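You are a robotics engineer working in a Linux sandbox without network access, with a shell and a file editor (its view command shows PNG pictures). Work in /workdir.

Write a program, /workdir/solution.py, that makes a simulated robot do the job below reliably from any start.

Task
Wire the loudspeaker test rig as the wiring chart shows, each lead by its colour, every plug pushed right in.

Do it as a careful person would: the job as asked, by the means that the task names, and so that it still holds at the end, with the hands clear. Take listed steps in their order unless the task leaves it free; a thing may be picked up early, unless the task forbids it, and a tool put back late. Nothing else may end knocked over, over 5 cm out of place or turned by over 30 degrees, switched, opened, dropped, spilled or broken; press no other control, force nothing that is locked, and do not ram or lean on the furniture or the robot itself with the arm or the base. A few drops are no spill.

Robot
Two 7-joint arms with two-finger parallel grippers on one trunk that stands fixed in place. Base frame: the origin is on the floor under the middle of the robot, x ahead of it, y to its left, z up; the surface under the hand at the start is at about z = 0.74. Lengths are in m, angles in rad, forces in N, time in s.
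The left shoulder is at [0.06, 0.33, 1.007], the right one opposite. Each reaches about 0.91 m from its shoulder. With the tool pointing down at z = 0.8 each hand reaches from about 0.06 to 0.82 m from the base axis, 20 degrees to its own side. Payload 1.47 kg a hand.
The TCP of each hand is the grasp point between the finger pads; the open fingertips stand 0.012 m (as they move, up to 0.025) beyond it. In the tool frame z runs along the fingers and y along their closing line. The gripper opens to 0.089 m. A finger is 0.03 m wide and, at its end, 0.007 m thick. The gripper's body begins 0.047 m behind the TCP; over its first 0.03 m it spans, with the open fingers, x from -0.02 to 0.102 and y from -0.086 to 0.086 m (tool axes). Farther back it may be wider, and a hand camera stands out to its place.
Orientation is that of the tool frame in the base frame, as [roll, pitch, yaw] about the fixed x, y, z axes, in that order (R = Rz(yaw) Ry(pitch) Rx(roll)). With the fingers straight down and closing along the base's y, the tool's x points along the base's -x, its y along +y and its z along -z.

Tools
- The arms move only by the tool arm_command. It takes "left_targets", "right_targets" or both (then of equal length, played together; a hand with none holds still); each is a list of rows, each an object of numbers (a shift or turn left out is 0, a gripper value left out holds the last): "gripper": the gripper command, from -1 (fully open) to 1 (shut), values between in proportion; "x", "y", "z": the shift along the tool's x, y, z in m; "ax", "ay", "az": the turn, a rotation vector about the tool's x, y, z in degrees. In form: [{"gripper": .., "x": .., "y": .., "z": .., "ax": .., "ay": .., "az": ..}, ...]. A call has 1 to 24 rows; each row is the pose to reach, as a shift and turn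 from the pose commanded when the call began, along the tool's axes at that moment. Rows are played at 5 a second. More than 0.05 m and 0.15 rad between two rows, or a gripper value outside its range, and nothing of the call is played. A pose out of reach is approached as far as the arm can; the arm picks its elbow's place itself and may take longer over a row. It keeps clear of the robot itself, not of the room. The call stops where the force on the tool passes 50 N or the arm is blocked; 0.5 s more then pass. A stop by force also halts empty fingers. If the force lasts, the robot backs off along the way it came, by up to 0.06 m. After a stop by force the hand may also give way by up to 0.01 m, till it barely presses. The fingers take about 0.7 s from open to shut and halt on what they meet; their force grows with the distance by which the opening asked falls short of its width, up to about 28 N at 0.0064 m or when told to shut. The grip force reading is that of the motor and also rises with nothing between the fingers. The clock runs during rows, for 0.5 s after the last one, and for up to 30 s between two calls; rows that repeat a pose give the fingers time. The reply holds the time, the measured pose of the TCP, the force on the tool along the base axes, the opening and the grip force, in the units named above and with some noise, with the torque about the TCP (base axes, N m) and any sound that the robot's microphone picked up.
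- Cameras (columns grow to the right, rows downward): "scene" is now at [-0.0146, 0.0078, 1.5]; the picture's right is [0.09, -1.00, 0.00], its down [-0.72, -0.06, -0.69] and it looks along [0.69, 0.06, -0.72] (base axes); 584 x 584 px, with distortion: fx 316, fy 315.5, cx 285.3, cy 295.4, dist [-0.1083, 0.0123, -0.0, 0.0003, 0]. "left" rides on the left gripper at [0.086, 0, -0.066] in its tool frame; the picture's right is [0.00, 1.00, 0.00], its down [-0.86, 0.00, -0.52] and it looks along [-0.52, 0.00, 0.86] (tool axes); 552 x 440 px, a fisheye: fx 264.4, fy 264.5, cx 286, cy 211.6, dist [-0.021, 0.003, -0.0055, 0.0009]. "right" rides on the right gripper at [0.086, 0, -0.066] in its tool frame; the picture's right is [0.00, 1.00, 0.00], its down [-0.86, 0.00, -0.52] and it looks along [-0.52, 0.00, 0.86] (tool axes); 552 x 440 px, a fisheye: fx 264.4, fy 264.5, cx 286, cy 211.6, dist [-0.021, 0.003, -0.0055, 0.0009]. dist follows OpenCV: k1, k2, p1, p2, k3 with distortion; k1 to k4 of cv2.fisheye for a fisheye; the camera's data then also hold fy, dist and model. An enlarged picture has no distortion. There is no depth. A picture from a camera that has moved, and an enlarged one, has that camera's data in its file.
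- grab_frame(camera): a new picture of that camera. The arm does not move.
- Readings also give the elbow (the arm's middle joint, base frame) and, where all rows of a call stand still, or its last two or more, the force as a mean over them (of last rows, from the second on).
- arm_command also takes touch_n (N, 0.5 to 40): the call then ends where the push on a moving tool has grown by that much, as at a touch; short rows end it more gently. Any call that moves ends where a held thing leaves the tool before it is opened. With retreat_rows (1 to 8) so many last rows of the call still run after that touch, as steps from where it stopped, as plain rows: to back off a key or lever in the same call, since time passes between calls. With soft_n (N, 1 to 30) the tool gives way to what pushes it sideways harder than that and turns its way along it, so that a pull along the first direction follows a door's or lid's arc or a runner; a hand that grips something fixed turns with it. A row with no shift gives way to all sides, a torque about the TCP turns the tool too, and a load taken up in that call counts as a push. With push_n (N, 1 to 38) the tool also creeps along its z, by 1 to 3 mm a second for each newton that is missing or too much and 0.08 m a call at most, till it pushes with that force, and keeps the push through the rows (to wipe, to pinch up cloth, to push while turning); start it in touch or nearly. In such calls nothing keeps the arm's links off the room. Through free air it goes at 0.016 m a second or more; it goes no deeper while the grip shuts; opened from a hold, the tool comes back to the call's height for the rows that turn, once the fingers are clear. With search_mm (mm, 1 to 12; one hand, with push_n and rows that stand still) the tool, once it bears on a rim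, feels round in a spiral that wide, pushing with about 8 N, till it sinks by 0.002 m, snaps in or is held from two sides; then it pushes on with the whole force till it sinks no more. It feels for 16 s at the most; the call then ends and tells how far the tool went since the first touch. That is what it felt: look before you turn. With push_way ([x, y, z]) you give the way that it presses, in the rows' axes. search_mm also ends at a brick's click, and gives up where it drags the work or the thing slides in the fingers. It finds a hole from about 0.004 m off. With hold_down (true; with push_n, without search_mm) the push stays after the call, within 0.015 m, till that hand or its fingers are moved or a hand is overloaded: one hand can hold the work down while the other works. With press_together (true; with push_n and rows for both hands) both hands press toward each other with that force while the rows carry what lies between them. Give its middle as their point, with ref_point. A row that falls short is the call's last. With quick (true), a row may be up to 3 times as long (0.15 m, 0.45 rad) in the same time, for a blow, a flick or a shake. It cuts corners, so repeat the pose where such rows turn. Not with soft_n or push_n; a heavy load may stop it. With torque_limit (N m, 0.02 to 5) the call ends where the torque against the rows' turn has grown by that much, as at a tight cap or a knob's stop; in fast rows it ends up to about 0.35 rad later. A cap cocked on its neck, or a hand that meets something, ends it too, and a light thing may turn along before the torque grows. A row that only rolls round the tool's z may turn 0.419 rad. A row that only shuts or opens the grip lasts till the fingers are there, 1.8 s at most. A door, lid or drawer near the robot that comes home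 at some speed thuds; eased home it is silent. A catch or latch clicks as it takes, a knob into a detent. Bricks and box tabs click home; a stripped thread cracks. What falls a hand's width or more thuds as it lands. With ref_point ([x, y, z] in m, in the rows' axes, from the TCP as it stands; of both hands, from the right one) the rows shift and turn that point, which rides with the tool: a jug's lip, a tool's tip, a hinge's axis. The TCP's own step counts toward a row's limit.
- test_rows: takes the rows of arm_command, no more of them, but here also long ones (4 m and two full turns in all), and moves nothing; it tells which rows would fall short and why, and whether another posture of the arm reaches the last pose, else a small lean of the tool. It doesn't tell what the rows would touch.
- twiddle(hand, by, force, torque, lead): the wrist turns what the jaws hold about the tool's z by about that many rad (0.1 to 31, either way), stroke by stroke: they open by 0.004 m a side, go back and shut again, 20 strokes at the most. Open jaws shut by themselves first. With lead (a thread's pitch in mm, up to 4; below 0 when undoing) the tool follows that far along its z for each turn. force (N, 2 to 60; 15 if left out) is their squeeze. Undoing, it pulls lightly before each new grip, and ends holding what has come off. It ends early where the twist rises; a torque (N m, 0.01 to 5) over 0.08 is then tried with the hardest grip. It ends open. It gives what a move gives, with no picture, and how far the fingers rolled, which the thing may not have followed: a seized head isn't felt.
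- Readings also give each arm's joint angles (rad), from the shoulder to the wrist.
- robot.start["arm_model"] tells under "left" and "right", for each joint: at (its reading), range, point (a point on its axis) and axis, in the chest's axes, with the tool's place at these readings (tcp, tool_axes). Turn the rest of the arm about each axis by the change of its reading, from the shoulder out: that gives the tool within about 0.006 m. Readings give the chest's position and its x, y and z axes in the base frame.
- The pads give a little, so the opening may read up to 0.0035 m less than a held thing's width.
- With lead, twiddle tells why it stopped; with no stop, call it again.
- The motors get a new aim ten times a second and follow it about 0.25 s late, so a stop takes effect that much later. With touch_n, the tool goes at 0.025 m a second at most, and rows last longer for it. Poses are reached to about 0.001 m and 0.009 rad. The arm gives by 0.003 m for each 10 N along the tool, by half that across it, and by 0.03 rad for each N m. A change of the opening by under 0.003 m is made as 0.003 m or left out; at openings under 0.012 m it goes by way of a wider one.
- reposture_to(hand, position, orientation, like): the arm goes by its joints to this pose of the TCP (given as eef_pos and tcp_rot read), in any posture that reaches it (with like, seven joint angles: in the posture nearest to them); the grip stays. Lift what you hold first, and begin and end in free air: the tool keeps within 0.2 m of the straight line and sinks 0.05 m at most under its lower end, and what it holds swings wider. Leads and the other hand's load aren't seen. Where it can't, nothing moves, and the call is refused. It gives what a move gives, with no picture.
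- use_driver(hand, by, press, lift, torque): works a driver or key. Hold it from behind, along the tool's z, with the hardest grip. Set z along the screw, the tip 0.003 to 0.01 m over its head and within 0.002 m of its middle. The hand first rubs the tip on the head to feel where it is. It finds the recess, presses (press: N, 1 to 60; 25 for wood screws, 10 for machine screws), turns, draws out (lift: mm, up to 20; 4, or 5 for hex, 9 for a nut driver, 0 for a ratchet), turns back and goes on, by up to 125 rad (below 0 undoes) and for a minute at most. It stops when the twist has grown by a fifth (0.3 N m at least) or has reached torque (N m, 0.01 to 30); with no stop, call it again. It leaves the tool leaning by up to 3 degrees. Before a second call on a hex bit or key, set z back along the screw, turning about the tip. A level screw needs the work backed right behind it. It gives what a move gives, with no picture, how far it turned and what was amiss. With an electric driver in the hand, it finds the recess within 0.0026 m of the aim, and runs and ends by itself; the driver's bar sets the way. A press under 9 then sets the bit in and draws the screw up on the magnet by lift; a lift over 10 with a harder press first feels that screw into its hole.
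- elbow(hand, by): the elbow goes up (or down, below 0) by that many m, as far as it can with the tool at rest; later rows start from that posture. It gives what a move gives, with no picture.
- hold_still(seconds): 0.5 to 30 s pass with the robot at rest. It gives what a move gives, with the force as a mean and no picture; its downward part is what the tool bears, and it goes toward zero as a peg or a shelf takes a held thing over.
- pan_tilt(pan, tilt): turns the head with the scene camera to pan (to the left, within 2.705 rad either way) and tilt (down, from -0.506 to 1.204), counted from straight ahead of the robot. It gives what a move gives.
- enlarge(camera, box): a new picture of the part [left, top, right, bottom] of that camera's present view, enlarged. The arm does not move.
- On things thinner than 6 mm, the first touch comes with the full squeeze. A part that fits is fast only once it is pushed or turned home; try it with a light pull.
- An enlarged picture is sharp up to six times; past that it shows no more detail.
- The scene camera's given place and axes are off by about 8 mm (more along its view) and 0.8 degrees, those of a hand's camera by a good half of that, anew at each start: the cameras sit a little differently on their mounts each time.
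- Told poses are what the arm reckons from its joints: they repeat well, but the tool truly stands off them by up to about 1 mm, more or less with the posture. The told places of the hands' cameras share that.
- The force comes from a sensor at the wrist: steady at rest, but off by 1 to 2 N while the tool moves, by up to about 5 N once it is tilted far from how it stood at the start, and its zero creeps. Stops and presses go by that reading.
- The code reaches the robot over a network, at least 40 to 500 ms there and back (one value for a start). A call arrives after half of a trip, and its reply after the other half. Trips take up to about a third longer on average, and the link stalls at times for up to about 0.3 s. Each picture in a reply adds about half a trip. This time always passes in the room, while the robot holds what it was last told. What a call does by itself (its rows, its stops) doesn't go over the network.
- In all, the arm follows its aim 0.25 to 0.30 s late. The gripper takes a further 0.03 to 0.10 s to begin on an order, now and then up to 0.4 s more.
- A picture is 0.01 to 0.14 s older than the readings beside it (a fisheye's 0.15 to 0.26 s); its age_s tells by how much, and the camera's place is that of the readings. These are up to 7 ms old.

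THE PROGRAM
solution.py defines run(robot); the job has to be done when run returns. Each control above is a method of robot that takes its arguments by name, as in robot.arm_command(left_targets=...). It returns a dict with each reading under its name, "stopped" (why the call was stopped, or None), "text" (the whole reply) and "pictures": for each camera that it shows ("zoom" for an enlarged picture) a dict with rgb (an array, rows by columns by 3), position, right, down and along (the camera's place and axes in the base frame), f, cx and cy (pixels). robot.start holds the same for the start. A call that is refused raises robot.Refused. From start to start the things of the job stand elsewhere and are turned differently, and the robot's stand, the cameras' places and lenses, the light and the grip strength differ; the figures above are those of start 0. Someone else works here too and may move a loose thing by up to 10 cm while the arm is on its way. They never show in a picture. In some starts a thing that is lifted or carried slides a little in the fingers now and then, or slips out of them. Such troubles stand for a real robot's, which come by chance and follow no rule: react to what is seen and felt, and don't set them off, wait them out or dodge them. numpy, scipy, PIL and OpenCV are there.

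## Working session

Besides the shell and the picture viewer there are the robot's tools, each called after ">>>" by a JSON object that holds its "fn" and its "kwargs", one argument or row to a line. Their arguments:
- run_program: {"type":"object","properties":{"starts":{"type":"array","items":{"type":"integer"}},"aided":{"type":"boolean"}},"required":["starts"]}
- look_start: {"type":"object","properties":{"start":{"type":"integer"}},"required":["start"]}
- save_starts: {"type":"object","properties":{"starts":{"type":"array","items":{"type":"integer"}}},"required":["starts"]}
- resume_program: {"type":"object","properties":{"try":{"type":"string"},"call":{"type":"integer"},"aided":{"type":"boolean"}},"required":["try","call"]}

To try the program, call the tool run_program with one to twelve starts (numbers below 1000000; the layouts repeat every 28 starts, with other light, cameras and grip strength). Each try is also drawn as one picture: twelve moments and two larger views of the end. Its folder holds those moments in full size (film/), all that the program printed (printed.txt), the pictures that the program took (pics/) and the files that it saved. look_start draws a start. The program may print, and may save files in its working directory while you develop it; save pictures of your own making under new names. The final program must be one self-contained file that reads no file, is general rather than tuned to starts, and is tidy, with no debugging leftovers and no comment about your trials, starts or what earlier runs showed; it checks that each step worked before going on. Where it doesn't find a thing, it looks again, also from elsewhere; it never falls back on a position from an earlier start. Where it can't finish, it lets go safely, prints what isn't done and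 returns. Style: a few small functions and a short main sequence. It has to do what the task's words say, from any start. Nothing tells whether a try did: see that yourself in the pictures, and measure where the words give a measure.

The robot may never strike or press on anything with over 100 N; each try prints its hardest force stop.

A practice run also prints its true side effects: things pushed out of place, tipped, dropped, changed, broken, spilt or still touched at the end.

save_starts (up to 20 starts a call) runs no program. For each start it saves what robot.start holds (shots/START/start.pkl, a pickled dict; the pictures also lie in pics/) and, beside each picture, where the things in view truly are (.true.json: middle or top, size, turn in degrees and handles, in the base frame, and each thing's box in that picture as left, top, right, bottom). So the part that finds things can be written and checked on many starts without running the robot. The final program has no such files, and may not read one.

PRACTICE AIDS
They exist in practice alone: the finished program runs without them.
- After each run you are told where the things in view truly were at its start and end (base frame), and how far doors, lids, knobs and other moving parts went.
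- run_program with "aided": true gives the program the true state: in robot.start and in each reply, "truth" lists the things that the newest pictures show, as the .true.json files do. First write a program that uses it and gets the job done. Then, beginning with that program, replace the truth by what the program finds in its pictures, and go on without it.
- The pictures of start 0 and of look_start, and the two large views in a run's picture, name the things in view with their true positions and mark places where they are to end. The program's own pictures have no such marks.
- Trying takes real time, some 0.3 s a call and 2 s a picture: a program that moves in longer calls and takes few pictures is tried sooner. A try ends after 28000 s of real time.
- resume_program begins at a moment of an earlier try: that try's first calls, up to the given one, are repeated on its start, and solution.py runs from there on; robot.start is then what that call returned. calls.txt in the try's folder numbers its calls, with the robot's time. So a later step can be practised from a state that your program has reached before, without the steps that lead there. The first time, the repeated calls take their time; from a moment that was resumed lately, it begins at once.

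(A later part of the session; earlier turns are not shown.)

```bash
cd /workdir/dev; cat src/00_head.py src/10_geometry.py src/20_arm.py
```

```text
"""Wire the loudspeaker test rig as its chart shows.

The rig is found in the first pictures, a hand's camera is calibrated on its
sockets and the chart is read.  Then, lead by lead, each plug is found, taken
by its barrel, stood upright over its socket, aimed by sight and pushed home.
"""
from collections import namedtuple
from contextlib import suppress
from itertools import product

import cv2
import numpy as np
from scipy.ndimage import map_coordinates
from scipy.optimize import least_squares
from scipy.spatial.transform import Rotation

UP, NEVER = np.array([0.0, 0.0, 1.0]), np.inf

# The rig, in its own frame: u along the row of sockets from the first one,
# v toward the chart, w up from the lids.
SOCKET_U = np.array([0, 34, 99, 133, 167, 232, 266, 300, 334, 399, 433, 467]) / 1000
LIDS = [(-0.027, 0.061, (45, 80, 135)), (0.072, 0.194, (185, 180, 160)),
        (0.205, 0.361, (45, 45, 50)), (0.372, 0.494, (115, 130, 140))]
LID_FRONT, LID_BACK, RIG_HEIGHT = -0.041, 0.058, 0.046
TABLE_Z, WALL_V = 0.74, 0.50
CHART_AXES = np.array([[1, 0, 0], [0, 0.5, 0.866], [0, -0.866, 0.5]]).T
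CHART_FOOT, CHART_SIZE = np.array([0.01, 0.30, -RIG_HEIGHT]), (0.42, 0.30)

# The plugs: metal pin, coloured barrel, black strain relief.
BARREL = 0.028
STIFF_END, LEASH = 0.09, 0.32  # a lead drags like a stiff end with a string on it
ARCH = 0.1  # a lead's second plug is lifted by so much more, so that the cord stands up clear of the sockets
Kind = namedtuple('Kind', 'rgb radius pin pin_radius')
Plug = namedtuple('Plug', 'front axis')  # the middle of the barrel's front, and the way the pin points
KINDS = {'green': Kind((30, 130, 60), 0.006, 0.014, 0.00175),
         'white': Kind((220, 220, 220), 0.006, 0.014, 0.00175),
         'yellow': Kind((210, 165, 25), 0.006, 0.014, 0.00175),
         'purple': Kind((115, 50, 160), 0.006, 0.014, 0.00175),
         'red': Kind((185, 35, 35), 0.007, 0.030, 0.0032),
         'blue': Kind((30, 80, 185), 0.007, 0.030, 0.0032)}

# The hand, in the tool frame.
CAMERA_AT = np.array([0.086, 0.0, -0.066])
CAMERA_AXES = np.array([[0, 1, 0], [-0.8563, 0, -0.5165], [-0.5165, 0, 0.8563]]).T
FINGER_END, FINGER_HALF, FULL_GAP, CLEAR_GAP = 0.0245, 0.015, 0.089, 0.021
LEAN = np.radians(13)  # of the fingers over a plug's cord, so that the hand clears the lids with the plug upright
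HAND_BALLS = np.array(
    [(0, side * y, z, r) for side in (-1, 1) for y, z, r in
     [(0.012, 0, 0.008), (0.018, -0.025, 0.015), (0.05, -0.05, 0.017), (0.022, -0.09, 0.037), (0.015, -0.125, 0.037)]]
    + [(0, 0, -0.18, 0.045), (0, 0, -0.25, 0.05), (0.086, 0, -0.066, 0.022)])


class Trouble(Exception):
    """A step did not work."""


class Hemmed(Trouble):
    """A plug cannot be taken properly where it lies."""
# ---------------------------------------------------------------- geometry

def unit(v):
    return v / np.maximum(np.linalg.norm(v, axis=-1, keepdims=True), 1e-12)


def level(heading):
    """The level unit vector at this heading."""
    return np.stack([np.cos(heading), np.sin(heading), np.zeros_like(heading)], -1)


def heading_of(v):
    return np.arctan2(v[..., 1], v[..., 0])


def wrap(angle):
    return (angle + np.pi) % (2 * np.pi) - np.pi


def tool_axes(pose):
    """A pose is x, y, z, the heading of the camera's side, the fingers' tilt that way, and their roll to the left."""
    out, tilt, roll = level(pose[..., 3]), pose[..., 4:5], pose[..., 5:]
    up = np.cos(roll) * UP - np.sin(roll) * np.cross(UP, out)
    x = np.cos(tilt) * out + np.sin(tilt) * up
    z = np.sin(tilt) * out - np.cos(tilt) * up
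    return np.stack([x, np.cross(z, x), z], -1)


def pose_with(point, at, heading, tilt, roll=0.0):
    """The pose that brings a point of the tool frame to a place."""
    pose = np.concatenate([at, np.stack(np.broadcast_arrays(heading, tilt, roll), -1)], -1)
    pose[..., :3] -= tool_axes(pose) @ point
    return pose


def shifted(pose, by):
    return pose + np.r_[by, 0, 0, 0]


def between(start, end, step, swing):
    """Poses on the straight way from `start` to `end`, no more than `step` metres and `swing` radians apart."""
    change = end - start
    size = max(np.linalg.norm(change[..., :3], axis=-1).max() / step,
               np.linalg.norm(change[..., 3:], axis=-1).max() / swing)
    return [start + t * change for t in np.linspace(0, 1, int(size) + 2)[1:]]


def turn(vector):
    return Rotation.from_rotvec(vector).as_matrix()


def turn_of(matrix):
    return Rotation.from_matrix(matrix).as_rotvec()


def climb(score, start, spread, rounds=7, count=160):
    """Maximise `score`, which rates many rows of parameters at once."""
    random = np.random.default_rng(0)
    mean, cover = np.array(start, float), np.diag(np.square(spread))
    for _ in range(rounds):
        tries = random.multivariate_normal(mean, cover, count, method='cholesky')
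        tries[0] = mean
        best = tries[np.argsort(-score(tries))[:count // 8]]
        mean, cover = best.mean(0), 0.8 * np.cov(best.T) + 0.2 * cover
    return mean, score(mean[None])[0]


def project(picture, points):
    """The pixels at which a picture shows these points."""
    d = points - picture['position']
    x, y, z = d @ picture['right'], d @ picture['down'], d @ picture['along']
    k, r = picture.get('dist'), np.hypot(x, y) + 1e-12
    if picture.get('model') == 'fisheye':
        t = np.arctan2(r, z)
        bent = t * np.polyval([k[3], k[2], k[1], k[0], 1], t * t)
    else:
        bent = r / np.maximum(z, 1e-6)
        if k is not None:
            bent = bent * np.polyval([k[4], k[1], k[0], 1], bent * bent)
    return np.stack([picture['cx'] + picture['f'] * bent * x / r,
                     picture['cy'] + picture.get('fy', picture['f']) * bent * y / r], -1)


def within(picture, points, border=0):
    pixels, size = project(picture, points), np.array(picture['rgb'].shape[1::-1])
    return np.all((pixels > border) & (pixels < size - 1 - border), -1)


def sample(image, pixels):
    """Values of an image at a two-dimensional array of pixels; zero outside it."""
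    return cv2.remap(image, np.clip(pixels, -9, 9999).astype(np.float32), None, cv2.INTER_LINEAR)


def plane(origin, across, along, first, second):
    """A grid of points: `first` steps along `across` by column, `second` along `along` by row."""
    return origin + first[None, :, None] * across + second[:, None, None] * along


def remount(picture, error):
    """The picture with its camera shifted and turned by `error`, in the camera's axes."""
    axes = np.column_stack([picture['right'], picture['down'], picture['along']])
    right, down, along = (axes @ turn(error[3:])).T
    return dict(picture, position=picture['position'] + axes @ error[:3], right=right, down=down, along=along)
# ---------------------------------------------------------------- arms

class Chain:
    """An arm's kinematics, for many postures at once."""

    def __init__(self, start, side):
        model, chest = start['arm_model'][side], np.array(start['chest axes'])
        self.zero, self.limits = np.array(model['at']), np.array(model['range']).T
        self.points = np.array(model['point']) @ chest + start['chest position']
        self.axes = unit(np.array(model['axis']) @ chest)
        self.tcp = np.array(model['tcp']) @ chest + start['chest position']
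        self.tool = (np.array(model['tool_axes']) @ chest).T
        self.cross = np.array([np.cross(np.eye(3), axis) for axis in self.axes])

    def forward(self, q):
        """The tool's place and axes, and each joint's point and axis."""
        angle = (q - self.zero)[..., None, None]
        turns = np.eye(3) + np.sin(angle) * self.cross + (1 - np.cos(angle)) * (self.cross @ self.cross)
        axes, shift, points, joints = np.eye(3), np.zeros((len(q), 3)), [], []
        for i in range(7):
            points.append(axes @ self.points[i] + shift)
            axes = axes @ turns[:, i]
            joints.append(axes @ self.axes[i])
            shift = points[i] - axes @ self.points[i]
        return axes @ self.tcp + shift, axes @ self.tool, np.stack(points, 1), np.stack(joints, 1)

    def follow(self, q, poses, steps=3):
        """The postures at which the least joint motion from `q` reaches these poses, and by how much they miss."""
        wanted = tool_axes(poses)
        for step in range(steps + 1):
            tcp, tool, points, joints = self.forward(q)
            miss = np.hstack([poses[:, :3] - tcp, 0.3 * turn_of(wanted @ tool.swapaxes(1, 2))])
            if step < steps:
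                rates = np.concatenate([np.cross(joints, tcp[:, None] - points), 0.3 * joints], 2)
                square = rates.swapaxes(1, 2) @ rates + 3e-4 * np.eye(6)
                change = (rates @ np.linalg.solve(square, miss[..., None]))[..., 0]
                change *= np.minimum(1, 0.4 / (np.abs(change).max(1, keepdims=True) + 1e-9))
                q = np.clip(q + change, *self.limits)
        return q, np.linalg.norm(miss, axis=1)

    def reach(self, poses, swings=0):
        """Postures for these poses, with the elbow swung to the side by so much, and by how much they miss."""
        hand, bearings = self.axes[0, 2].round(), heading_of(poses[:, :3] - self.points[0])
        q = np.tile([0, 0, 0, 1.9, 0, 1.2, 0], (len(poses), 1))
        q[:, 0], q[:, 2], q[:, 6] = hand * bearings + swings, -swings, wrap(hand * (bearings - poses[:, 3]))
        return self.follow(q, poses, 16)

    def postures(self, pose):
        """Postures for a pose, with the elbow swung to several sides."""
        q, miss = self.reach(np.tile(pose, (9, 1)), np.linspace(-1.2, 1.2, 9))
        return q[miss < 0.001]

    def balls(self, q):
        """Centres and radii of balls that cover the arm and the hand, without the fingertips."""
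        tcp, tool, points, joints = self.forward(q)
        elbow, wrist = points[:, 3], points[:, 5]
        bend = wrist + joints[:, 4] * np.sum((elbow - wrist) * joints[:, 4], 1, keepdims=True)
        links = [elbow + 0.065 * joints[:, 3], elbow - 0.065 * joints[:, 3], bend, (bend + wrist) / 2, wrist]
        hand = tcp[:, None] + HAND_BALLS[:, :3] @ tool.swapaxes(1, 2)
        return np.concatenate([np.stack(links, 1), hand], 1), np.r_[0.055, 0.055, 0.055, 0.06, 0.06, HAND_BALLS[:, 3]]


class Arm:
    """One arm with its hand and camera."""

    def __init__(self, robot, side):
        self.robot, self.side = robot, side
        self.chain = Chain(robot.start, side)
        self.reading = robot.start
        self.lens = robot.start['pictures'][side]
        self.mount_error, self.cast = np.zeros(6), np.ones(3)

    def read(self, name):
        return np.array(self.reading[f'{self.side}_{name}'])

    @property
    def axes(self):
        return Rotation.from_euler('xyz', self.read('tcp_rot')).as_matrix()

    @property
    def pose(self):
        x, y, z = self.axes.T
        return np.r_[self.read('eef_pos'), heading_of(np.cross(UP, y)), np.arctan2(x[2], -z[2]), -np.arcsin(y[2])]

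    def at(self, point):
        """Where a point of the tool frame is."""
        return self.read('eef_pos') + self.axes @ point

    def ask(self, control, **arguments):
        try:
            return getattr(self.robot, control)(**arguments)
        except self.robot.Refused as refusal:
            raise Trouble(str(refusal))

    def play(self, poses, gap=None, **options):
        """Run through these poses, one a row; tells whether the hand was stopped."""
        poses, tool = np.array(poses), self.axes
        steps = np.hstack([(poses[:, :3] - self.pose[:3]) @ tool, np.degrees(turn_of(tool.T @ tool_axes(poses)))])
        rows = [dict(zip(('x', 'y', 'z', 'ax', 'ay', 'az'), step)) for step in steps.tolist()]
        if gap is not None:
            rows[0]['gripper'] = float(1 - 2 * gap / FULL_GAP)
        self.reading = self.ask('arm_command', **{f'{self.side}_targets': rows}, **options)
        return bool(self.reading['stopped'])

    def move(self, *way, gap=None, step=0.04):
        """Go straight from pose to pose and come to rest."""
        way = joined(self.pose, way)
        poses = [pose for leg in zip(way, way[1:]) for pose in between(*leg, step, 0.13)] + [way[-1]]
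        for part in np.array_split(poses, (len(poses) + 21) // 22):
            q = self.read('joint angles')[None]  # DEV
            for pose in part: q = self.chain.follow(q, pose[None])[0]  # DEV
            stopped = self.play(part, gap)
            log('   move', self.side, len(part), 'off', ((self.pose - part[-1])[:3] * 1000).round(1), 'q', self.read('joint angles').round(2), 'elbow', self.read('elbow').round(2), 'unforeseen', np.abs(q[0] - self.read('joint angles')).max().round(2), 'near', NOW['near'](self))  # DEV
            if stopped or np.linalg.norm(self.pose[:3] - part[-1, :3]) > 0.015:
                raise Trouble(f'the {self.side} arm did not get there')
            gap = None

    def shift(self, by, **options):
        self.move(shifted(self.pose, by), **options)

    def feel(self, by, force, step=0.003):
        """Go by this much or until the hand is pushed back with `force`; tells whether it was."""
        step = max(step, np.linalg.norm(by) / 23)
        return self.play(between(self.pose, shifted(self.pose, by), step, 1), touch_n=force)

    def nudge(self, by):
        """Ask for a small shift, whatever the hand is pressed against; tells whether the hand was stopped."""
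        return self.play([shifted(self.pose, by)] * 2)

    def grip(self, gap):
        self.play([self.pose], gap)

    def swing(self, pose, posture):
        """Go by the joints to a pose, in the given posture."""
        self.reading = self.ask('reposture_to', hand=self.side, position=pose[:3].tolist(), like=posture.tolist(),
                                orientation=Rotation.from_matrix(tool_axes(pose)).as_euler('xyz').tolist())
        log('   swing', self.side, 'off', (self.pose - pose)[:3] * 1000, 'q', self.read('joint angles').round(2), 'dq', (self.read('joint angles') - posture).round(2), 'elbow', self.read('elbow').round(2))  # DEV
        if self.reading['stopped']:
            raise Trouble(f'the {self.side} arm was stopped')

    def camera(self):
        """The hand's camera as the robot would tell it."""
        right, down, along = (self.axes @ CAMERA_AXES).T
        return dict(self.lens, position=self.at(CAMERA_AT), right=right, down=down, along=along)

    def snap(self, points, margin=12):
        """An enlarged picture of these points, taken at rest, with its camera placed by the tool's pose."""
        self.reading = self.ask('hold_still', seconds=0.5)
        pixels = project(remount(self.camera(), self.mount_error), np.asarray(points))
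        size = np.array(self.lens['rgb'].shape[1::-1])
        half = np.clip(np.ptp(pixels, axis=0).max() / 2 + margin, 46, 200)
        middle = np.clip((pixels.min(0) + pixels.max(0)) / 2, half, size - half)
        box = np.r_[middle - half, middle + half].round().astype(int)
        picture = self.ask('enlarge', camera=self.side, box=box.tolist())['pictures']['zoom']
        return dict(picture, position=self.at(CAMERA_AT))

    def look(self, points, margin=12):
        """An enlarged picture of these points, with the camera's true place and its colour cast."""
        return dict(remount(self.snap(points, margin), self.mount_error), cast=self.cast)


def joined(start, way):
    """The way from `start` on, with headings that turn the short way round."""
    way = np.vstack([start, way])
    way[:, 3] = np.unwrap(way[:, 3])
    return way
```

```bash
cd /workdir/dev; cat src/70_work.py
```

```text
# ---------------------------------------------------------------- wiring

# Ways for a held plug's pin to get a cord off a socket, in millimetres along the hand's heading, across it and up:
# strokes just clear of the lid, and lifts that let the plug's own cord swing aside.
CLEARINGS = [[(0, 0, 0), (-35, 0, 0), (25, 0, 0), (0, 0, 0)], [(0, 0, 80)], [(12, 0, 0), (-30, 0, 0)],
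             [(0, 0, 0), (0, 14, 0), (0, -14, 0)], [(-12, 0, 0), (25, 0, 0)], [(0, 0, 110)]]


def locate(arm, rig, job):
    """Look at a plug closely from two places; gives it as it truly lies."""
    colour, guess = job.colour, job.plug
    way, middle = wiring_way(rig, job, 0, 0), guess.front - guess.axis * BARREL / 2
    pictures, window = [], middle + 0.045 * np.array(list(product((-1, 1), (-1, 1), (0,))))
    for pose in way.aside, way.above:
        arm.move(pose)
        pictures.append(arm.look(window, 0))
    found = [peak for height in (0.007, 0.015, 0.024, 0.036, 0.053) for peak in peaks(
        *spot_plugs(pictures, colour, np.r_[middle[:2], rig.origin[2] - RIG_HEIGHT + height], np.eye(3), (0.06, 0.06)), 0.1)[:1]]
    found = [plug for _, plug in sorted(found, key=lambda peak: -peak[0])[:2]] + [guess]
    score, plug = max((fit_plug(pictures, colour, plug) for plug in found), key=lambda fit: fit[0])
    log('  located', round(score, 2), rig.local(plug.front) * 1000 + [0, 0, 46], 'head', round(np.degrees(heading_of(plug.axis) - rig.heading)), 'dip', round(np.degrees(np.arcsin(-plug.axis[2]))), 'moved', (plug.front - guess.front) * 1000)  # DEV
    dump('locate', pictures=pictures, colour=colour, plug=plug, guess=guess, origin=rig.origin, heading=rig.heading)  # DEV
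    if score < 0.38:
        rig.mistaken.append((colour, guess.front))
        raise Trouble(f'the {colour} plug is not where it seemed to be')
    sight = plug.front - np.mean([picture['position'] for picture in pictures], 0)
    for ground, least in (rig.origin[2] - RIG_HEIGHT, -np.inf), (rig.origin[2], -0.0035):
        height = plug.front[2] - ground - KINDS[colour].radius
        if least < height < 0.0035:  # it rests there
            axis = plug.axis if abs(plug.axis[2]) > 0.1 else level(heading_of(plug.axis))
            plug = Plug(plug.front - height * sight / sight[2], axis)
    return plug


def straddle(arm, kind, grasp):
    """Lower the fingers on both sides of a plug, spreading them against what is in the way; tells if they got down."""
    gap = 2 * kind.radius + 0.009
    arm.grip(gap)
    arm.move(shifted(grasp, 0.03 * UP), shifted(grasp, 0.012 * UP), step=0.02)
    for tries in range(3):
        if tries:
            arm.grip(gap + 0.016)
            arm.shift(0.008 * UP)
            arm.grip(gap - 0.002)
        touched = arm.feel((grasp[2] - 0.003 - arm.pose[2]) * UP, 4)
        log('  down', touched, 'high', round((arm.pose[2] - grasp[2]) * 1000, 1), arm.read('force'))  # DEV
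        if arm.pose[2] < grasp[2] + 0.002 + 0.01 * abs(grasp[5]):
            return True
    return False


def pick(arm, job):
    """Take the job's plug by its barrel; gives how it lies in the tool frame."""
    kind, plug = KINDS[job.colour], job.plug
    if not straddle(arm, kind, grasp_pose(kind, plug, job.roll)):
        raise Hemmed(f'something lay in the way beside the {job.colour} plug')
    arm.grip(0)
    log('  gripped', arm.read('finger_gap'), arm.read('finger_force'), arm.read('force'))  # DEV
    if not holding(arm, kind):
        raise Trouble(f'the fingers did not close on the {job.colour} plug')
    return Plug((plug.front - arm.pose[:3]) @ arm.axes * [1, 0, 1], unit(plug.axis @ arm.axes * [1, 0, 1]))


def pull_clear(arm, rig, job, shift):
    """Take a plug as well as it can be taken and lay it down by so much aside; tells whether the arm had a way."""
    kind, options = KINDS[job.colour], []
    over = np.r_[(job.plug.front[:2] + rig.home[:2]) / 2, rig.home[2]]
    over = np.r_[over, heading_of(over - arm.chain.points[0]), 0, 0]
    for roll, along, way_round, tilt in product(np.arange(-0.3, 0.31, 0.1), (0.012, 0), (1, -1), (0, -0.2, 0.2)):
        middle, axis = job.plug.front + (along - BARREL / 2) * job.plug.axis, way_round * job.plug.axis
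        grasp = grasp_pose(kind, Plug(middle + axis * BARREL / 2, unit(axis + tilt * UP)), roll)
        way = [over] + [shifted(grasp, by) for by in (0.06 * UP, 0 * UP, shift + 0.02 * UP, shift + 0.08 * UP)]
        options.append((way, 4 * abs(roll) + 3 * abs(tilt) - 20 * along))
    ways, costs = zip(*options)
    try:
        _, above, grasp, _, _ = ways[set_out(arm, rig, ways, np.array(costs), leeway=1.3)]
    except Trouble:
        return False
    with suppress(Trouble):
        arm.move(above)
        straddle(arm, kind, grasp)
        arm.grip(0)
        log('  pull clear', arm.side, arm.read('finger_gap'), (shift @ rig.axes * 1000).round(), grasp[4:].round(2))  # DEV
        if arm.read('finger_gap') > 0.008:
            arm.move(shifted(arm.pose, 0.02 * UP), shifted(arm.pose, shift + 0.02 * UP), step=0.015)
            arm.feel(-0.022 * UP, 4)
    arm.grip(2 * kind.radius + 0.009)
    return True


def make_room(arm, rig, table, jobs):
    """Pull the first of these jobs' plugs that the arm can get at to a better place."""
    go_home(arm, rig)
    for job in {id(job.plug): job for job in jobs}.values():
        if pull_clear(arm, rig, job, better_place(arm, rig, table, job)):
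            return


def holding(arm, kind):
    return -0.003 < arm.read('finger_gap') - 2 * kind.radius < 0.0015


def put_back(arm, kind, way):
    """Lay the held plug down where it was taken, by the way it came."""
    if 0.003 < arm.read('finger_gap') < 0.017 and np.linalg.norm((arm.pose - way.grasp)[:3]) > 0.01:
        back = np.array([way.gate, way.halfway, way.towed, way.lifted])
        back = back[np.linalg.norm(wrap(back - arm.pose) * [1, 1, 1, 0.1, 0.1, 0.1], axis=1).argmin():]
        with suppress(Trouble):
            arm.shift(UP * max(0, back[0, 2] - arm.pose[2]), step=0.01)
            arm.move(*back, shifted(way.grasp, 0.025 * UP), step=0.03)
        arm.feel((way.grasp[2] - arm.pose[2]) * UP, 4)
    arm.grip(2 * kind.radius + 0.009)


def aim(arm, rig, job, hold, heading):
    """Look at the held plug over its socket; gives how it is held, and the socket's place if that is seen clear."""
    kind, place = KINDS[job.colour], rig.sockets[job.socket]
    aside = 0.5 * arm.mount_error[0] * level(heading - np.pi / 2)  # so that the camera sees it between the fingers
    arm.move(shifted(seat_pose(hold, place, heading), (kind.pin + 0.022) * UP + aside), step=0.02)
    picture = arm.look([arm.at(hold.front - 0.04 * hold.axis), place], 16)
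    score, seen = fit_held(arm, picture, job.colour, hold)
    ring = find_socket(picture, place, 0.0035, 0.006, 0.0002)
    log('  aim', round(score, 2), (seen.front * 1000).round(1), 'lean', round(np.degrees(np.arcsin(seen.axis[2])), 1), 'moved', ((seen.front - hold.front) * 1000).round(1), 'ring', round(float(NOW['ring']), 2), None if ring is None else ((ring - place) * 1000).round(1)[:2], arm.read('finger_gap'))  # DEV
    dump('aim', pictures=[picture], colour=job.colour, hold=hold, seen=seen, tcp=arm.pose[:3], axes=arm.axes, socket=place, ring=ring)  # DEV
    if score < 0.55 or not holding(arm, kind):
        raise Trouble(f'the {job.colour} plug has slipped in the fingers')
    return seen, None if crossed(picture, rig, job.socket, arm.at(seen.front)) else ring


def aim_clear(arm, rig, job, hold, heading):
    """Aim; while a cord lies over the socket, try one way after the other to get it off, and aim again."""
    hold, place = aim(arm, rig, job, hold, heading)
    for way in CLEARINGS:
        if place is None:
            log('NOTE sweep')  # DEV
            low = seat_pose(hold, rig.sockets[job.socket] + (KINDS[job.colour].pin + 0.0018) * UP, heading)[:3]
            for point in low + np.array(way) / 1000 @ turn(heading * UP).T:
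                arm.feel(point - arm.pose[:3], 4)
            arm.shift(0.02 * UP)
            hold, place = aim(arm, rig, job, hold, heading)
    if place is None and job.socket not in rig.obscured:
        rig.obscured.append(job.socket)
        raise Trouble(f'a cord lies over socket {job.socket + 1}')
    return hold, rig.sockets[job.socket] if place is None else place


def approach(arm, kind, hold, place, heading):
    """Lead the pin to the hole along the line of sight, on which its place is least sure; gives the force at rest."""
    tip = hold.front + (kind.pin - 0.6 * kind.pin_radius) * hold.axis
    pose = pose_with(tip, place, heading, np.arccos(hold.axis[2]))
    sight = tool_axes(pose) @ unit(tip - CAMERA_AT)
    arm.move(shifted(pose, -0.009 * sight), step=0.01)
    rest = arm.read('force')
    for along in np.arange(-0.004, 0.0061, 0.002):
        arm.nudge(place + along * sight - arm.at(tip))
        log('   sight', round(along * 1000), ((arm.at(tip) - place - along * sight) * 1000).round(1), (arm.read('force') - rest).round(1))  # DEV
        if np.linalg.norm(arm.read('force') - rest) > 1.2:
            break
    return rest


def press(arm, rest, lowest, most):
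    """Push down in steps, giving way sideways, and ease off; gives the height and the force that were reached."""
    asked = arm.pose[:3]
    for _ in range(20):
        force = arm.read('force') - rest
        if arm.pose[2] < lowest or force[2] > most:
            break
        step = force * [0.0005, 0.0005, 0] - np.clip((most - force[2]) / 4000, 0.003, 0.005) * UP
        asked = asked + step
        if arm.nudge(step):
            asked = arm.pose[:3]
            break
        NOW['snap'] |= 'snap' in str(arm.reading.get('heard'))  # DEV
        log('   press', round((arm.pose[2] - lowest) * 1000, 1), (arm.read('force') - rest).round(1), arm.reading.get('heard'))  # DEV
    NOW['force'] = force.round(1)  # DEV
    height = arm.pose[2]
    log('   lead', ((arm.pose[:3] - asked) * 1000).round(1))  # DEV
    arm.nudge(0.9 * (arm.pose[:3] - asked))
    log('   eased', (arm.read('force') - rest).round(1))  # DEV
    for _ in range(3):
        if np.linalg.norm(arm.read('force') - rest) > 7:
            arm.nudge(0.0003 * (arm.read('force') - rest))
            log('   eased', (arm.read('force') - rest).round(1))  # DEV
    return height, force[2]


def insert(arm, rig, job, hold, heading):
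    """Push the held plug into its socket as far as it goes easily and let go; gives the place of its front."""
    kind = KINDS[job.colour]
    for _ in range(3):
        hold, place = aim_clear(arm, rig, job, hold, heading)
        rest = approach(arm, kind, hold, place, heading)
        seated, touched = seat_pose(hold, place, heading)[2], arm.pose[2]
        NOW['snap'] = False  # DEV
        reached, _ = press(arm, rest, seated + 0.002, 11)
        proud = reached - seated
        log('  enter touch', round((seated + kind.pin - touched) * 1000, 1), 'depth', round((kind.pin - proud) * 1000, 1), NOW['snap'], NOW['force'])  # DEV
        if not holding(arm, kind) or kind.pin - proud + touched - reached > 0.0065:
            arm.grip(CLEAR_GAP)
            return place + max(proud, 0) * UP
        dump('rim', pictures=[arm.look([arm.at(hold.front - 0.04 * hold.axis), place], 16)], colour=job.colour, hold=hold, seen=hold, tcp=arm.pose[:3], axes=arm.axes, socket=place, ring=place)  # DEV
        arm.shift(0.015 * UP, step=0.005)
    raise Trouble(f'the {job.colour} plug did not enter its socket')


def push_home(arm, rig, job, front, heading, most):
    """Take a standing plug by its relief and push firmly on the barrel's end; gives how proud it then stands."""
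    kind = KINDS[job.colour]
    hold = nominal_hold(kind)
    hold = Plug(hold.front + (BARREL - 0.003) * hold.axis - [0, 0, 0.0065], hold.axis)
    for lift in np.arange(0.003, kind.pin + 0.005, 0.006):
        pose = seat_pose(hold, front + lift * UP, heading)
        arm.move(pose, gap=CLEAR_GAP, step=0.015)
        if np.linalg.norm((arm.pose - pose)[:3]) > 0.001:
            arm.move(pose)
        rest = arm.read('force')
        arm.grip(0)
        log('   relief', round(lift * 1000), arm.read('finger_gap'), (arm.read('force') - rest).round(1))  # DEV
        if arm.read('finger_gap') < 0.0095:
            break
        arm.grip(CLEAR_GAP)
    seated, gap = seat_pose(hold, np.r_[front[:2], rig.origin[2]], heading)[2], arm.read('finger_gap')
    NOW['snap'] = False  # DEV
    reached, force = press(arm, rest, seated - 0.007, most) if gap > 0.0045 else (seated, 0)
    log('  shoulder', NOW['snap'], gap, round((reached - seated) * 1000, 1), NOW['force'] * bool(force))  # DEV
    arm.grip(CLEAR_GAP)
    return reached - seated if force > 20 else None


def rake(arm, kind, place, heading):
    """Run the fingertips over the lid on both sides of a plug, to push out a cord that is caught under it."""
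    seat, ahead = seat_pose(nominal_hold(kind), place, heading), level(heading)
    arm.move(shifted(seat, 0.008 * UP - 0.018 * ahead), gap=2 * kind.radius + 0.005, step=0.015)
    arm.feel(-0.011 * UP, 5)
    arm.feel(0.04 * ahead, 30)
    log('  raked', ((arm.pose - seat)[:3] @ ahead * 1000).round(1), arm.read('force'), arm.reading.get('heard'))  # DEV
    dump('rake', pictures=[arm.look([place, place + 0.05 * UP], 16)])  # DEV


def make_fast(arm, rig, job, front, way):
    """Push a plug home until it both feels and looks right in; tells whether it does, or None if it is gone."""
    place, heading, seen = np.r_[front[:2], rig.origin[2]], way.seat[3], 0
    for most in 32, 34, 38, 38:
        if seen > 0.0007:
            rake(arm, KINDS[job.colour], place, heading)
        felt = push_home(arm, rig, job, front, heading, most)
        arm.move(way.away, step=0.02)
        picture = arm.look([place, place + 0.05 * UP], 16)
        if felt is None and find_socket(picture, place, 0.002, 0.0075, 0.0002) is not None:
            return None
        seen = standing(picture, job.colour, place)
        log('  truth', [round(t['centre'][2] * 1000 - (798 if KINDS[job.colour].pin < 0.02 else 790), 1) for t in NOW['truth'] or [] if t['name'].startswith(job.colour + ' plug') and np.linalg.norm((t['centre'] - front)[:2]) < 0.015])  # DEV
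        if felt is not None and max(seen, felt + seen) < 0.001:
            return True
        front = place + (max(seen, 0) - 0.002) * UP
    return False


def plug_in(arm, rig, job):
    """Take the job's plug to its socket and push it home."""
    kind, job = KINDS[job.colour], job._replace(plug=locate(arm, rig, job))
    ways, costs = wiring_ways(rig, job)
    try:
        way = ways[set_out(arm, rig, [way[2:] for way in ways], costs, reluctance=3, leeway=1.7)]
    except Trouble as trouble:
        raise Hemmed(str(trouble))
    log('  way heading', round(np.degrees(way.seat[3] - rig.home[3])), 'bend', round(way.halfway[3] - way.seat[3], 1))  # DEV
    try:
        hold = pick(arm, job)
        arm.move(way.lifted, way.towed, way.halfway, way.gate, step=0.03)
        front = insert(arm, rig, job, hold, way.seat[3])
    except Trouble as trouble:
        log('NOTE', trouble, arm.read('finger_gap'))  # DEV
        put_back(arm, kind, way)
        raise
    fast = make_fast(arm, rig, job, front, way)
    if fast is not None:
        rig.filled[job.socket] = fast
    arm.move(way.risen, way.end)
    if not fast:
        raise Trouble(f'the {job.colour} plug is not right in its socket')


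def wire(arm, rig, wiring):
    """Plug in one plug after the other, until all are in or too much has gone wrong."""
    failed, troubles = [], 0
    while len(rig.filled) < len(SOCKET_U) and troubles < 12:
        empty, jobs = {colour: sorted(set(pair) - set(rig.filled)) for colour, pair in wiring.items()}, []
        try:
            table = look_round(arm, rig, {colour: sockets for colour, sockets in empty.items() if sockets})
            offers = [offer for colour in table.plugs
                      for offer in possible_jobs(arm, rig, table, colour, empty[colour], failed)]
            begun = [(cost, job) for cost, job in offers if len(empty[job.colour]) == 1
                     and sum(other.colour == job.colour for other in failed) < 3]
            costs, jobs = zip(*sorted(begun or offers, key=lambda offer: offer[0]))
            jobs = [job := choose(arm, rig, jobs, costs)]
            log('>>', job.colour, (rig.local(job.plug.front) * 1000).round()[:2], 'socket', job.socket, 'REV' * bool(job.facing), 'roll%.2f' % job.roll if job.roll else '', 'tow', (job.tow @ rig.axes * 1000).round(), 'trail', NOW.get('trail', {}).get(id(job.tow)) if len(empty[job.colour]) > 1 else '')  # DEV
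            plug_in(arm, rig, job)
        except Trouble as trouble:
            log('TROUBLE', trouble)  # DEV
            failed, troubles = failed + list(jobs[:1]), troubles + 1
            if isinstance(trouble, Hemmed):
                make_room(arm, rig, table, jobs)
        go_home(arm, rig)


def run(robot):
    robot = Spy(robot)  # DEV
    NOW['near'] = lambda arm: nearness(arm, rig, arm.read('joint angles')[None]).max().round(1)  # DEV
    left, right, done = Arm(robot, 'left'), Arm(robot, 'right'), {}
    try:
        rig = find_rig(robot)
        arm, idle = (right, left) if rig.heading < -0.4 else (left, right)
        done = rig.filled
        park(idle, rig)
        go_home(arm, rig)
        calibrate(arm, rig)
        wiring = read_chart(arm, rig)
        log(wiring, 'STATE', arm.side, arm.mount_error.tolist(), arm.cast.tolist(), rig.origin.tolist(), rig.heading, rig.chart[0].tolist())  # DEV
        wire(arm, rig, wiring)
    except Trouble as trouble:
        print(f'Stopped: {trouble}.')
        log('TROUBLE', trouble)  # DEV
    missing = [str(socket + 1) for socket in range(len(SOCKET_U)) if not done.get(socket)]
    print(f'Not done: no plug is right in at socket {", ".join(missing)}.' if missing else 'All plugs are in.')
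    log('END', sorted(k for k in rig.filled if rig.filled[k]))  # DEV
    for u in 0.12, 0.33:  # DEV
        with suppress(Trouble):  # DEV
            set_out(arm, rig, [[rig.home, rig.pose(u, 0.17, 0.14, 0, 0.9)]]); arm.move(rig.pose(u, 0.17, 0.14, 0, 0.9))  # DEV
            dump('end', pictures=[arm.look(rig.at([[u - 0.15, 0, 0], [u + 0.15, 0, 0.12]]), 0)]); arm.move(rig.home)  # DEV
```

```bash
cd /workdir/dev; cat src/30_rig.py src/40_survey.py
```

```text
# ---------------------------------------------------------------- the rig and the room round it

class Rig:
    """The row of boxes with its sockets, and the room that is left round it."""

    def __init__(self, origin, heading):
        self.put(origin, heading)
        self.chart = CHART_FOOT - [0.05, 0, 0], CHART_SIZE[0] + 0.15
        self.filled, self.mistaken, self.obscured, self.home_u = {}, [], [], 0.22

    def put(self, origin, heading):
        self.origin, self.heading, self.axes = np.array(origin), heading, turn(heading * UP)
        self.sockets = self.at(SOCKET_U[:, None] * [1, 0, 0])

    def at(self, local):
        return self.origin + np.asarray(local) @ self.axes.T

    def local(self, points):
        return (points - self.origin) @ self.axes

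    def pose(self, u, v, w, heading=0.0, tilt=0.0):
        """A pose in the rig's frame; at heading 0 the camera is on the side away from the chart."""
        return np.r_[self.at([u, v, w]), self.heading - np.pi / 2 + heading, tilt, 0]

    @property
    def home(self):
        return self.pose(self.home_u, 0.12, 0.23)

    def distance(self, points):
        """How far these points are from the table, the wall and all that stands there."""
        def from_box(p, low, high):
            return np.linalg.norm(np.maximum(np.maximum(low - p, p - high), 0), axis=-1)
        p, (foot, width) = self.local(points), self.chart
        gaps = [p[..., 2] + RIG_HEIGHT, WALL_V - p[..., 1],
                from_box(p, [LIDS[0][0], LID_FRONT, -1], [LIDS[-1][1], LID_BACK, 0]),
                from_box(p, [LIDS[-1][1] + 0.035, -0.1, -1], [2, 1, 0]),
                from_box((p - foot) @ CHART_AXES, [0, 0, -0.15], [width, CHART_SIZE[1], 0])]
        gaps += [from_box(p, [SOCKET_U[i], 0, 0], [SOCKET_U[i], 0, 0.04]) - 0.007 for i in self.filled]
        return np.min(gaps, 0)


def nearness(arm, rig, q, miss=0):
    """How near postures come to things, the joints' ends and the end of reach: 1 is too near."""
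    centres, radii = arm.chain.balls(q)
    play = np.minimum(q - arm.chain.limits[0], arm.chain.limits[1] - q)
    return np.column_stack([np.exp((radii - rig.distance(centres)) / (0.2 * radii)), np.exp(-(play - 0.01) / 0.1),
                            np.exp((0.55 - q[:, 3]) / 0.2), np.zeros(len(q)) + miss / 0.002])


def plan(arm, rig, ways, costs, reluctance, leeway):
    """The best of these ways, which begin at one pose: its number and a posture to swing to first."""
    ways, now = np.array([joined(arm.pose, way) for way in ways]), arm.read('joint angles')
    q, worst, limit = now[None], 0, np.maximum(leeway, 1.1 * nearness(arm, rig, now[None]))
    for pose in between(ways[0, 0], ways[0, 1], 0.06, 0.3):
        q, miss = arm.chain.follow(q, pose[None])
        worst = np.maximum(worst, nearness(arm, rig, q, miss))
    postures = arm.chain.postures(ways[0, 1]) if reluctance < NEVER else np.zeros((0, 7))
    worst = np.vstack([worst] + [nearness(arm, rig, np.linspace(now, end, 13)[1:]).max(0) for end in postures])
    effort = np.r_[0, reluctance + 0.1 * np.abs(postures - now).max(1, initial=0)]
    starts = np.vstack([q, postures])
    start, way = np.nonzero(np.tile(np.all(worst < limit, 1, keepdims=True), len(ways)))
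    q, worst = starts[start], worst[start]
    for leg in range(1, ways.shape[1] - 1):
        for poses in between(ways[:, leg], ways[:, leg + 1], 0.06, 0.3):
            if len(q):
                q, miss = arm.chain.follow(q, poses[way])
                worst = np.maximum(worst, nearness(arm, rig, q, miss))
                start, way, q, worst = (x[np.all(worst < limit, 1)] for x in (start, way, q, worst))
    if not len(q):
        raise Trouble(f'the {arm.side} arm has no clear way')
    cost = worst.sum(1) + effort[start] + (costs + np.zeros(len(ways)))[way]
    best = cost.argmin()
    log('  plan', cost[best].round(2), way[best], 'of', len(ways), 'swing' * bool(start[best]), {k: v for k, v in enumerate(worst[best].round(1).tolist()) if v > 0.1})  # DEV
    NOW['cost'] = cost[best], worst[best]  # DEV
    return way[best], starts[start[best]] if start[best] else None


def set_out(arm, rig, ways, costs=0, reluctance=0.15, leeway=1.0):
    """Go to where the ways begin, in a posture that suits the best of them; gives its number."""
    best, posture = plan(arm, rig, ways, costs, reluctance, leeway)
    if posture is not None:
        arm.swing(ways[best][0], posture)
        best, _ = plan(arm, rig, ways, costs, NEVER, 1.2 * leeway)
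    if np.abs(wrap(arm.pose - ways[best][0])).max() > 0.01:
        arm.move(ways[best][0])
    return best


def park(arm, rig):
    """Take the hand up and out to its own side."""
    shoulder, pose = arm.chain.points[0], arm.pose
    above, ways = np.r_[pose[:2], max(pose[2], 1.08), pose[3:]], []
    for bearing in np.sign(shoulder[1]) * np.arange(0.6, -0.7, -0.2):
        turned = bearing - heading_of(pose[:3] - shoulder)
        ways.append([above, np.r_[shoulder + 0.38 * level(bearing) + 0.12 * UP, pose[3] + turned, 0, 0]])
    arm.move(*ways[set_out(arm, rig, ways, np.arange(len(ways)), NEVER)])


def go_home(arm, rig):
    """Bring the open hand to its place over the leads, where the upper arm leans out a little."""
    while np.linalg.norm(rig.home[:2] - arm.chain.points[0, :2]) < 0.54:
        rig.home_u += 0.01
    inward = (rig.home - arm.pose)[:3] * [1, 1, 0]
    rise = rig.home[2] + 0.06 * (rig.local(arm.pose[:3])[1] > 0.25) - arm.pose[2]
    for leeway in 1, 2, np.inf:
        with suppress(Trouble):
            if rise > 0.01:
                ways = [[arm.pose, shifted(arm.pose, rise * UP + share * inward)] for share in (0, 0.25, 0.5, 1)]
                arm.move(ways[set_out(arm, rig, ways, np.arange(4), NEVER, leeway)][1])
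                rise = 0
            set_out(arm, rig, [[rig.home]], leeway=leeway)
            if arm.read('finger_gap') < 0.08:
                arm.grip(FULL_GAP)
            return
    raise Trouble(f'the {arm.side} arm has no clear way back')
# ---------------------------------------------------------------- finding the rig and reading the chart

def edges(image):
    """An image's changes of colour and brightness, with strong ones toned down."""
    vivid = image @ np.float32(2 * np.eye(3) - 0.5)
    return np.tanh((cv2.GaussianBlur(vivid, (0, 0), 0.8) - cv2.GaussianBlur(vivid, (0, 0), 5)) / 20)


def match_lids(pictures, step=0.005):
    """The score and the rig of the best fit of the four lids to the pictures as seen from above."""
    u, v = np.meshgrid(np.arange(-0.045, 0.51, step), np.arange(-0.06, 0.08, step))
    pattern = np.full(u.shape + (3,), 135, np.float32)
    for first, last, rgb in LIDS:
        pattern[(u > first) & (u < last) & (v > LID_FRONT) & (v < LID_BACK)] = rgb
    middle, span = np.array([0.55, 0, TABLE_Z + RIG_HEIGHT]), np.arange(-0.65, 0.65, step)
    best = -1, None
    for heading in np.radians(np.arange(-90, 90, 2.0)):
        axes = turn(heading * UP)
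        grid = plane(middle, axes[:, 0], axes[:, 1], span, span)
        views = [edges(sample(picture['rgb'], project(picture, grid))) for picture in pictures]
        scores = [cv2.matchTemplate(view, edges(pattern), cv2.TM_CCOEFF_NORMED) for view in views]
        score = np.sum(np.clip(scores, 0, 1) ** 2, 0)
        if score.max() > best[0]:
            corner = grid[np.unravel_index(score.argmax(), score.shape)]
            best = score.max(), Rig(corner - axes @ [u[0, 0], v[0, 0], 0], heading)
    return best


def find_rig(robot):
    """Where the rig roughly is; the head looks round if the first pictures do not show it."""
    pictures = list(robot.start['pictures'].values())
    for pan in (0.0, -0.5, 0.5, None):
        score, rig = match_lids(pictures)
        if score > 0.2:
            return rig
        if pan is not None:
            robot.pan_tilt(pan=pan, tilt=0.85)
            pictures = pictures[:3] + [robot.grab_frame(camera='scene')['pictures']['scene']]
    raise Trouble('the rig was not found')


def ringness(picture, grid, radius):
    """For each point of a grid, how much the picture round it consists of rings, from 0 to 1."""
    grey = cv2.GaussianBlur(sample(picture['rgb'], project(picture, grid)).mean(2, dtype=np.float32), (0, 0), 0.7)
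    n = round(radius / np.linalg.norm(grid[0, 1] - grid[0, 0]))
    band = np.ceil(np.hypot(*np.mgrid[-n:n + 1, -n:n + 1])).clip(1)

    def mean(image, mask):
        return cv2.filter2D(image, -1, np.float32(mask / mask.sum()))
    middle = mean(grey, band <= n)
    rings = sum((band == k).sum() * (mean(grey, band == k) - middle) ** 2 for k in range(1, n + 1))
    whole = cv2.erode(np.uint8(within(picture, grid)), np.uint8(band <= n), borderValue=0)
    return whole * rings / (band <= n).sum() / (mean(grey * grey, band <= n) - middle ** 2 + 20)


def find_socket(picture, guess, reach, radius=0.0085, step=0.0003):
    """The middle of the socket near `guess`, at its height, or None."""
    span = np.arange(-1, 1, step / (reach + radius)) * (reach + radius)
    score = ringness(picture, plane(guess, *np.eye(3)[:2], span, span), radius)
    row, column = np.unravel_index(score.argmax(), score.shape)
    near = score[row - 1:row + 2, column - 1:column + 2]
    NOW['ring'] = score.max()  # DEV
    if score.max() < 0.55 or near.min() <= 0:
        return None
    fine = [(a - c) / (2 * (a - 2 * b + c)) for a, b, c in (near[1], near[:, 1])]
    return guess + np.r_[span[[column, row]] + step * np.array(fine), 0]


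def find_row(pictures, rig, step=0.001):
    """Shift and turn the rig so that its sockets fall on rings; tells whether they do."""
    u, v = np.arange(-0.06, 0.53, step), np.arange(-0.06, 0.06, step)
    score = np.max([ringness(p, plane(rig.origin, *rig.axes.T[:2], u, v), 0.0085) for p in pictures], 0)
    score = cv2.dilate(score, np.ones((3, 3)))
    across, share = np.arange(-0.044, 0.045, 0.002), SOCKET_U / SOCKET_U[-1]
    ends = np.array(list(product(np.arange(-0.03, 0.031, 0.002), np.arange(-0.018, 0.019, 0.006), across, across)))
    start, stretch, first, last = ends.T[..., None]
    columns, rows = SOCKET_U + start + stretch * (share - 0.5), first + (last - first) * share
    total = score[np.rint((rows - v[0]) / step).astype(int), np.rint((columns - u[0]) / step).astype(int)].mean(1)
    start, _, first, last = ends[total.argmax()]
    log('row', total.max(), ends[total.argmax()])  # DEV
    rig.put(rig.at([start, first, 0]), rig.heading + (last - first) / SOCKET_U[-1])
    return total.max() > 0.4


def find_sockets(arm, rig):
    """Pictures that show the row of sockets; where they do not, the lids are looked for anew from further out."""
    for aside in 0.06, 0.12, 0.09:
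        pictures = [arm.snap(rig.sockets[part], 40) for part in (slice(0, 4), slice(4, 8), slice(8, 12))]
        if find_row(pictures, rig):
            return pictures
        arm.shift(0.05 * UP - aside * rig.axes[:, 1])
        _, seen = match_lids([arm.ask('grab_frame', camera=name)['pictures'][name] for name in ('scene', arm.side)])
        rig.put(seen.origin, seen.heading)
        go_home(arm, rig)
    raise Trouble('the sockets were not found')


def adjust(arm, rig, pictures, reach):
    """Fit the camera's mount and the sockets to the rings in the pictures; gives the misses in metres."""
    seen = []
    for picture in pictures:
        true = remount(picture, arm.mount_error)
        found = {i: find_socket(true, rig.sockets[i], reach) for i in np.flatnonzero(within(true, rig.sockets))}
        found = {i: place for i, place in found.items() if place is not None}
        if found:
            places = np.array(list(found.values()))
            scale = ((places - true['position']) @ true['along'])[:, None] / true['f']
            seen.append((picture, list(found), project(true, places), scale))
    if not seen:
        raise Trouble('the sockets were not found')

    def misses(x):
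        rig.put(x[6:9], x[9])
        return np.concatenate([(project(remount(picture, x[:6]), rig.sockets[which]) - pixels) * scale
                               for picture, which, pixels, scale in seen]).ravel()
    fit = least_squares(lambda x: np.r_[misses(x) / 0.0003, x[:3] / 0.006, x[3:6] / 0.008,
                                        (x[8] - TABLE_Z - RIG_HEIGHT) / 0.004],
                        np.r_[arm.mount_error, rig.origin, rig.heading], loss='soft_l1', x_scale=0.001)
    arm.mount_error = fit.x[:6]
    log('adjust', [len(s[1]) for s in seen], (fit.x[:6] * 1000).round(1), fit.x[6:10], np.percentile(np.abs(misses(fit.x)), [50, 90, 100]) * 1000)  # DEV
    return np.abs(misses(fit.x))


def calibrate(arm, rig):
    """Find the sockets and the true mount of the hand's camera, from several sides."""
    pictures = find_sockets(arm, rig)
    adjust(arm, rig, pictures, 0.012)
    for u, v, w, heading, tilt in [(0.10, 0.0, 0.09, -1.2, 0), (0.15, 0.05, 0.07, 0, 1.2),
                                   (0.32, 0.05, 0.07, 0, 1.2), (0.36, 0.0, 0.09, 1.2, 0)]:
        changes = np.array(list(product([0, -0.4, 0.4, -0.8, 0.8], [1, 0.7, 0.3], [0, -0.08, 0.08])))
        ways = [[rig.home, rig.pose(u + du, v, w, heading + turned, tilt * share)] for turned, share, du in changes]
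        arm.move(ways[set_out(arm, rig, ways, np.abs(changes - [0, 1, 0]) @ [2, 4, 4])][1])
        nearest = np.argsort(np.linalg.norm(rig.sockets - arm.at([0, 0, 0.05]), axis=1))[:4]
        pictures.append(arm.snap(rig.sockets[nearest], 25))
        adjust(arm, rig, pictures, 0.012)
        arm.move(rig.home)
    misses = adjust(arm, rig, pictures, 0.003)
    dump('calib', pictures=pictures, error=arm.mount_error, origin=rig.origin, heading=rig.heading, sockets=rig.sockets)  # DEV
    if np.sum(misses < 0.001) < 30:
        raise Trouble("the hand's camera could not be calibrated")
    table = plane(rig.at([0.1, 0.08, -RIG_HEIGHT]), *rig.axes.T[:2], *np.tile(np.arange(0, 0.2, 0.004), (2, 1)))
    picture = arm.look(table.reshape(-1, 3))
    grey = np.median(sample(picture['rgb'], project(picture, table)), (0, 1))
    arm.cast = grey / grey.mean()


def chart_dots(picture, rig, step=0.001):
    """The colours and the places of the chart's twelve dots."""
    axes, u, up = rig.axes @ CHART_AXES, np.arange(-0.1, 0.56, step), np.arange(0.13, 0.25, step)
    grid = plane(rig.at(CHART_FOOT), axes[:, 0], axes[:, 1], u, up)
    discs = cv2.dilate(ringness(picture, grid, 0.014), np.ones((3, 3)))
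    share = SOCKET_U / SOCKET_U[-1]
    heights = np.arange(0.14, 0.24, 0.002)
    rows = np.array([(start, width, height - rise, height + rise) for start, width, height, rise in product(
        np.arange(-0.09, 0.14, 0.002), np.arange(0.34, 0.41, 0.003), heights, np.arange(-0.008, 0.009, 0.004))])
    columns = np.rint((rows[:, :1] + rows[:, 1:2] * share - u[0]) / step).astype(int)
    lines = np.rint((rows[:, 2:3] + (rows[:, 3:] - rows[:, 2:3]) * share - up[0]) / step).astype(int)
    best = discs[lines, columns].mean(1).argmax()
    flat = cv2.GaussianBlur(sample(picture['rgb'], project(picture, grid)), (0, 0), 2)
    log('chart', discs[lines[best], columns[best]].round(2), rows[best])  # DEV
    return flat[lines[best], columns[best]] / picture['cast'], grid[lines[best], columns[best]]


def read_chart(arm, rig):
    """Which two sockets each colour joins; also notes where the chart stands."""
    for u, tilt in (0.22, -0.8), (0.14, -0.6), (0.30, -0.6), (0.22, -0.3):
        way = [rig.home, rig.pose(u, 0.12, 0.23, 0, tilt)]
        set_out(arm, rig, [way])
        arm.move(way[1])
        picture = arm.look(rig.at([[-0.06, 0.39, 0.11], [0.54, 0.39, 0.11]]), 0)
        dump('chart', pictures=[picture], origin=rig.origin, heading=rig.heading)  # DEV
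        arm.move(rig.home)
        colours, places = chart_dots(picture, rig)
        wanted = chroma(np.array([kind.rgb for kind in KINDS.values()]))
        nearest = np.linalg.norm(chroma(colours)[:, None] - 0.85 * wanted, axis=2).argmin(1)
        wiring = {colour: np.flatnonzero(nearest == k).tolist() for k, colour in enumerate(KINDS)}
        if all(len(sockets) == 2 for sockets in wiring.values()):
            rig.chart = np.r_[rig.local(places[[0, -1]])[:, 0].mean() - 0.225, CHART_FOOT[1:]], 0.45
            return wiring
    raise Trouble('the chart could not be read')
```

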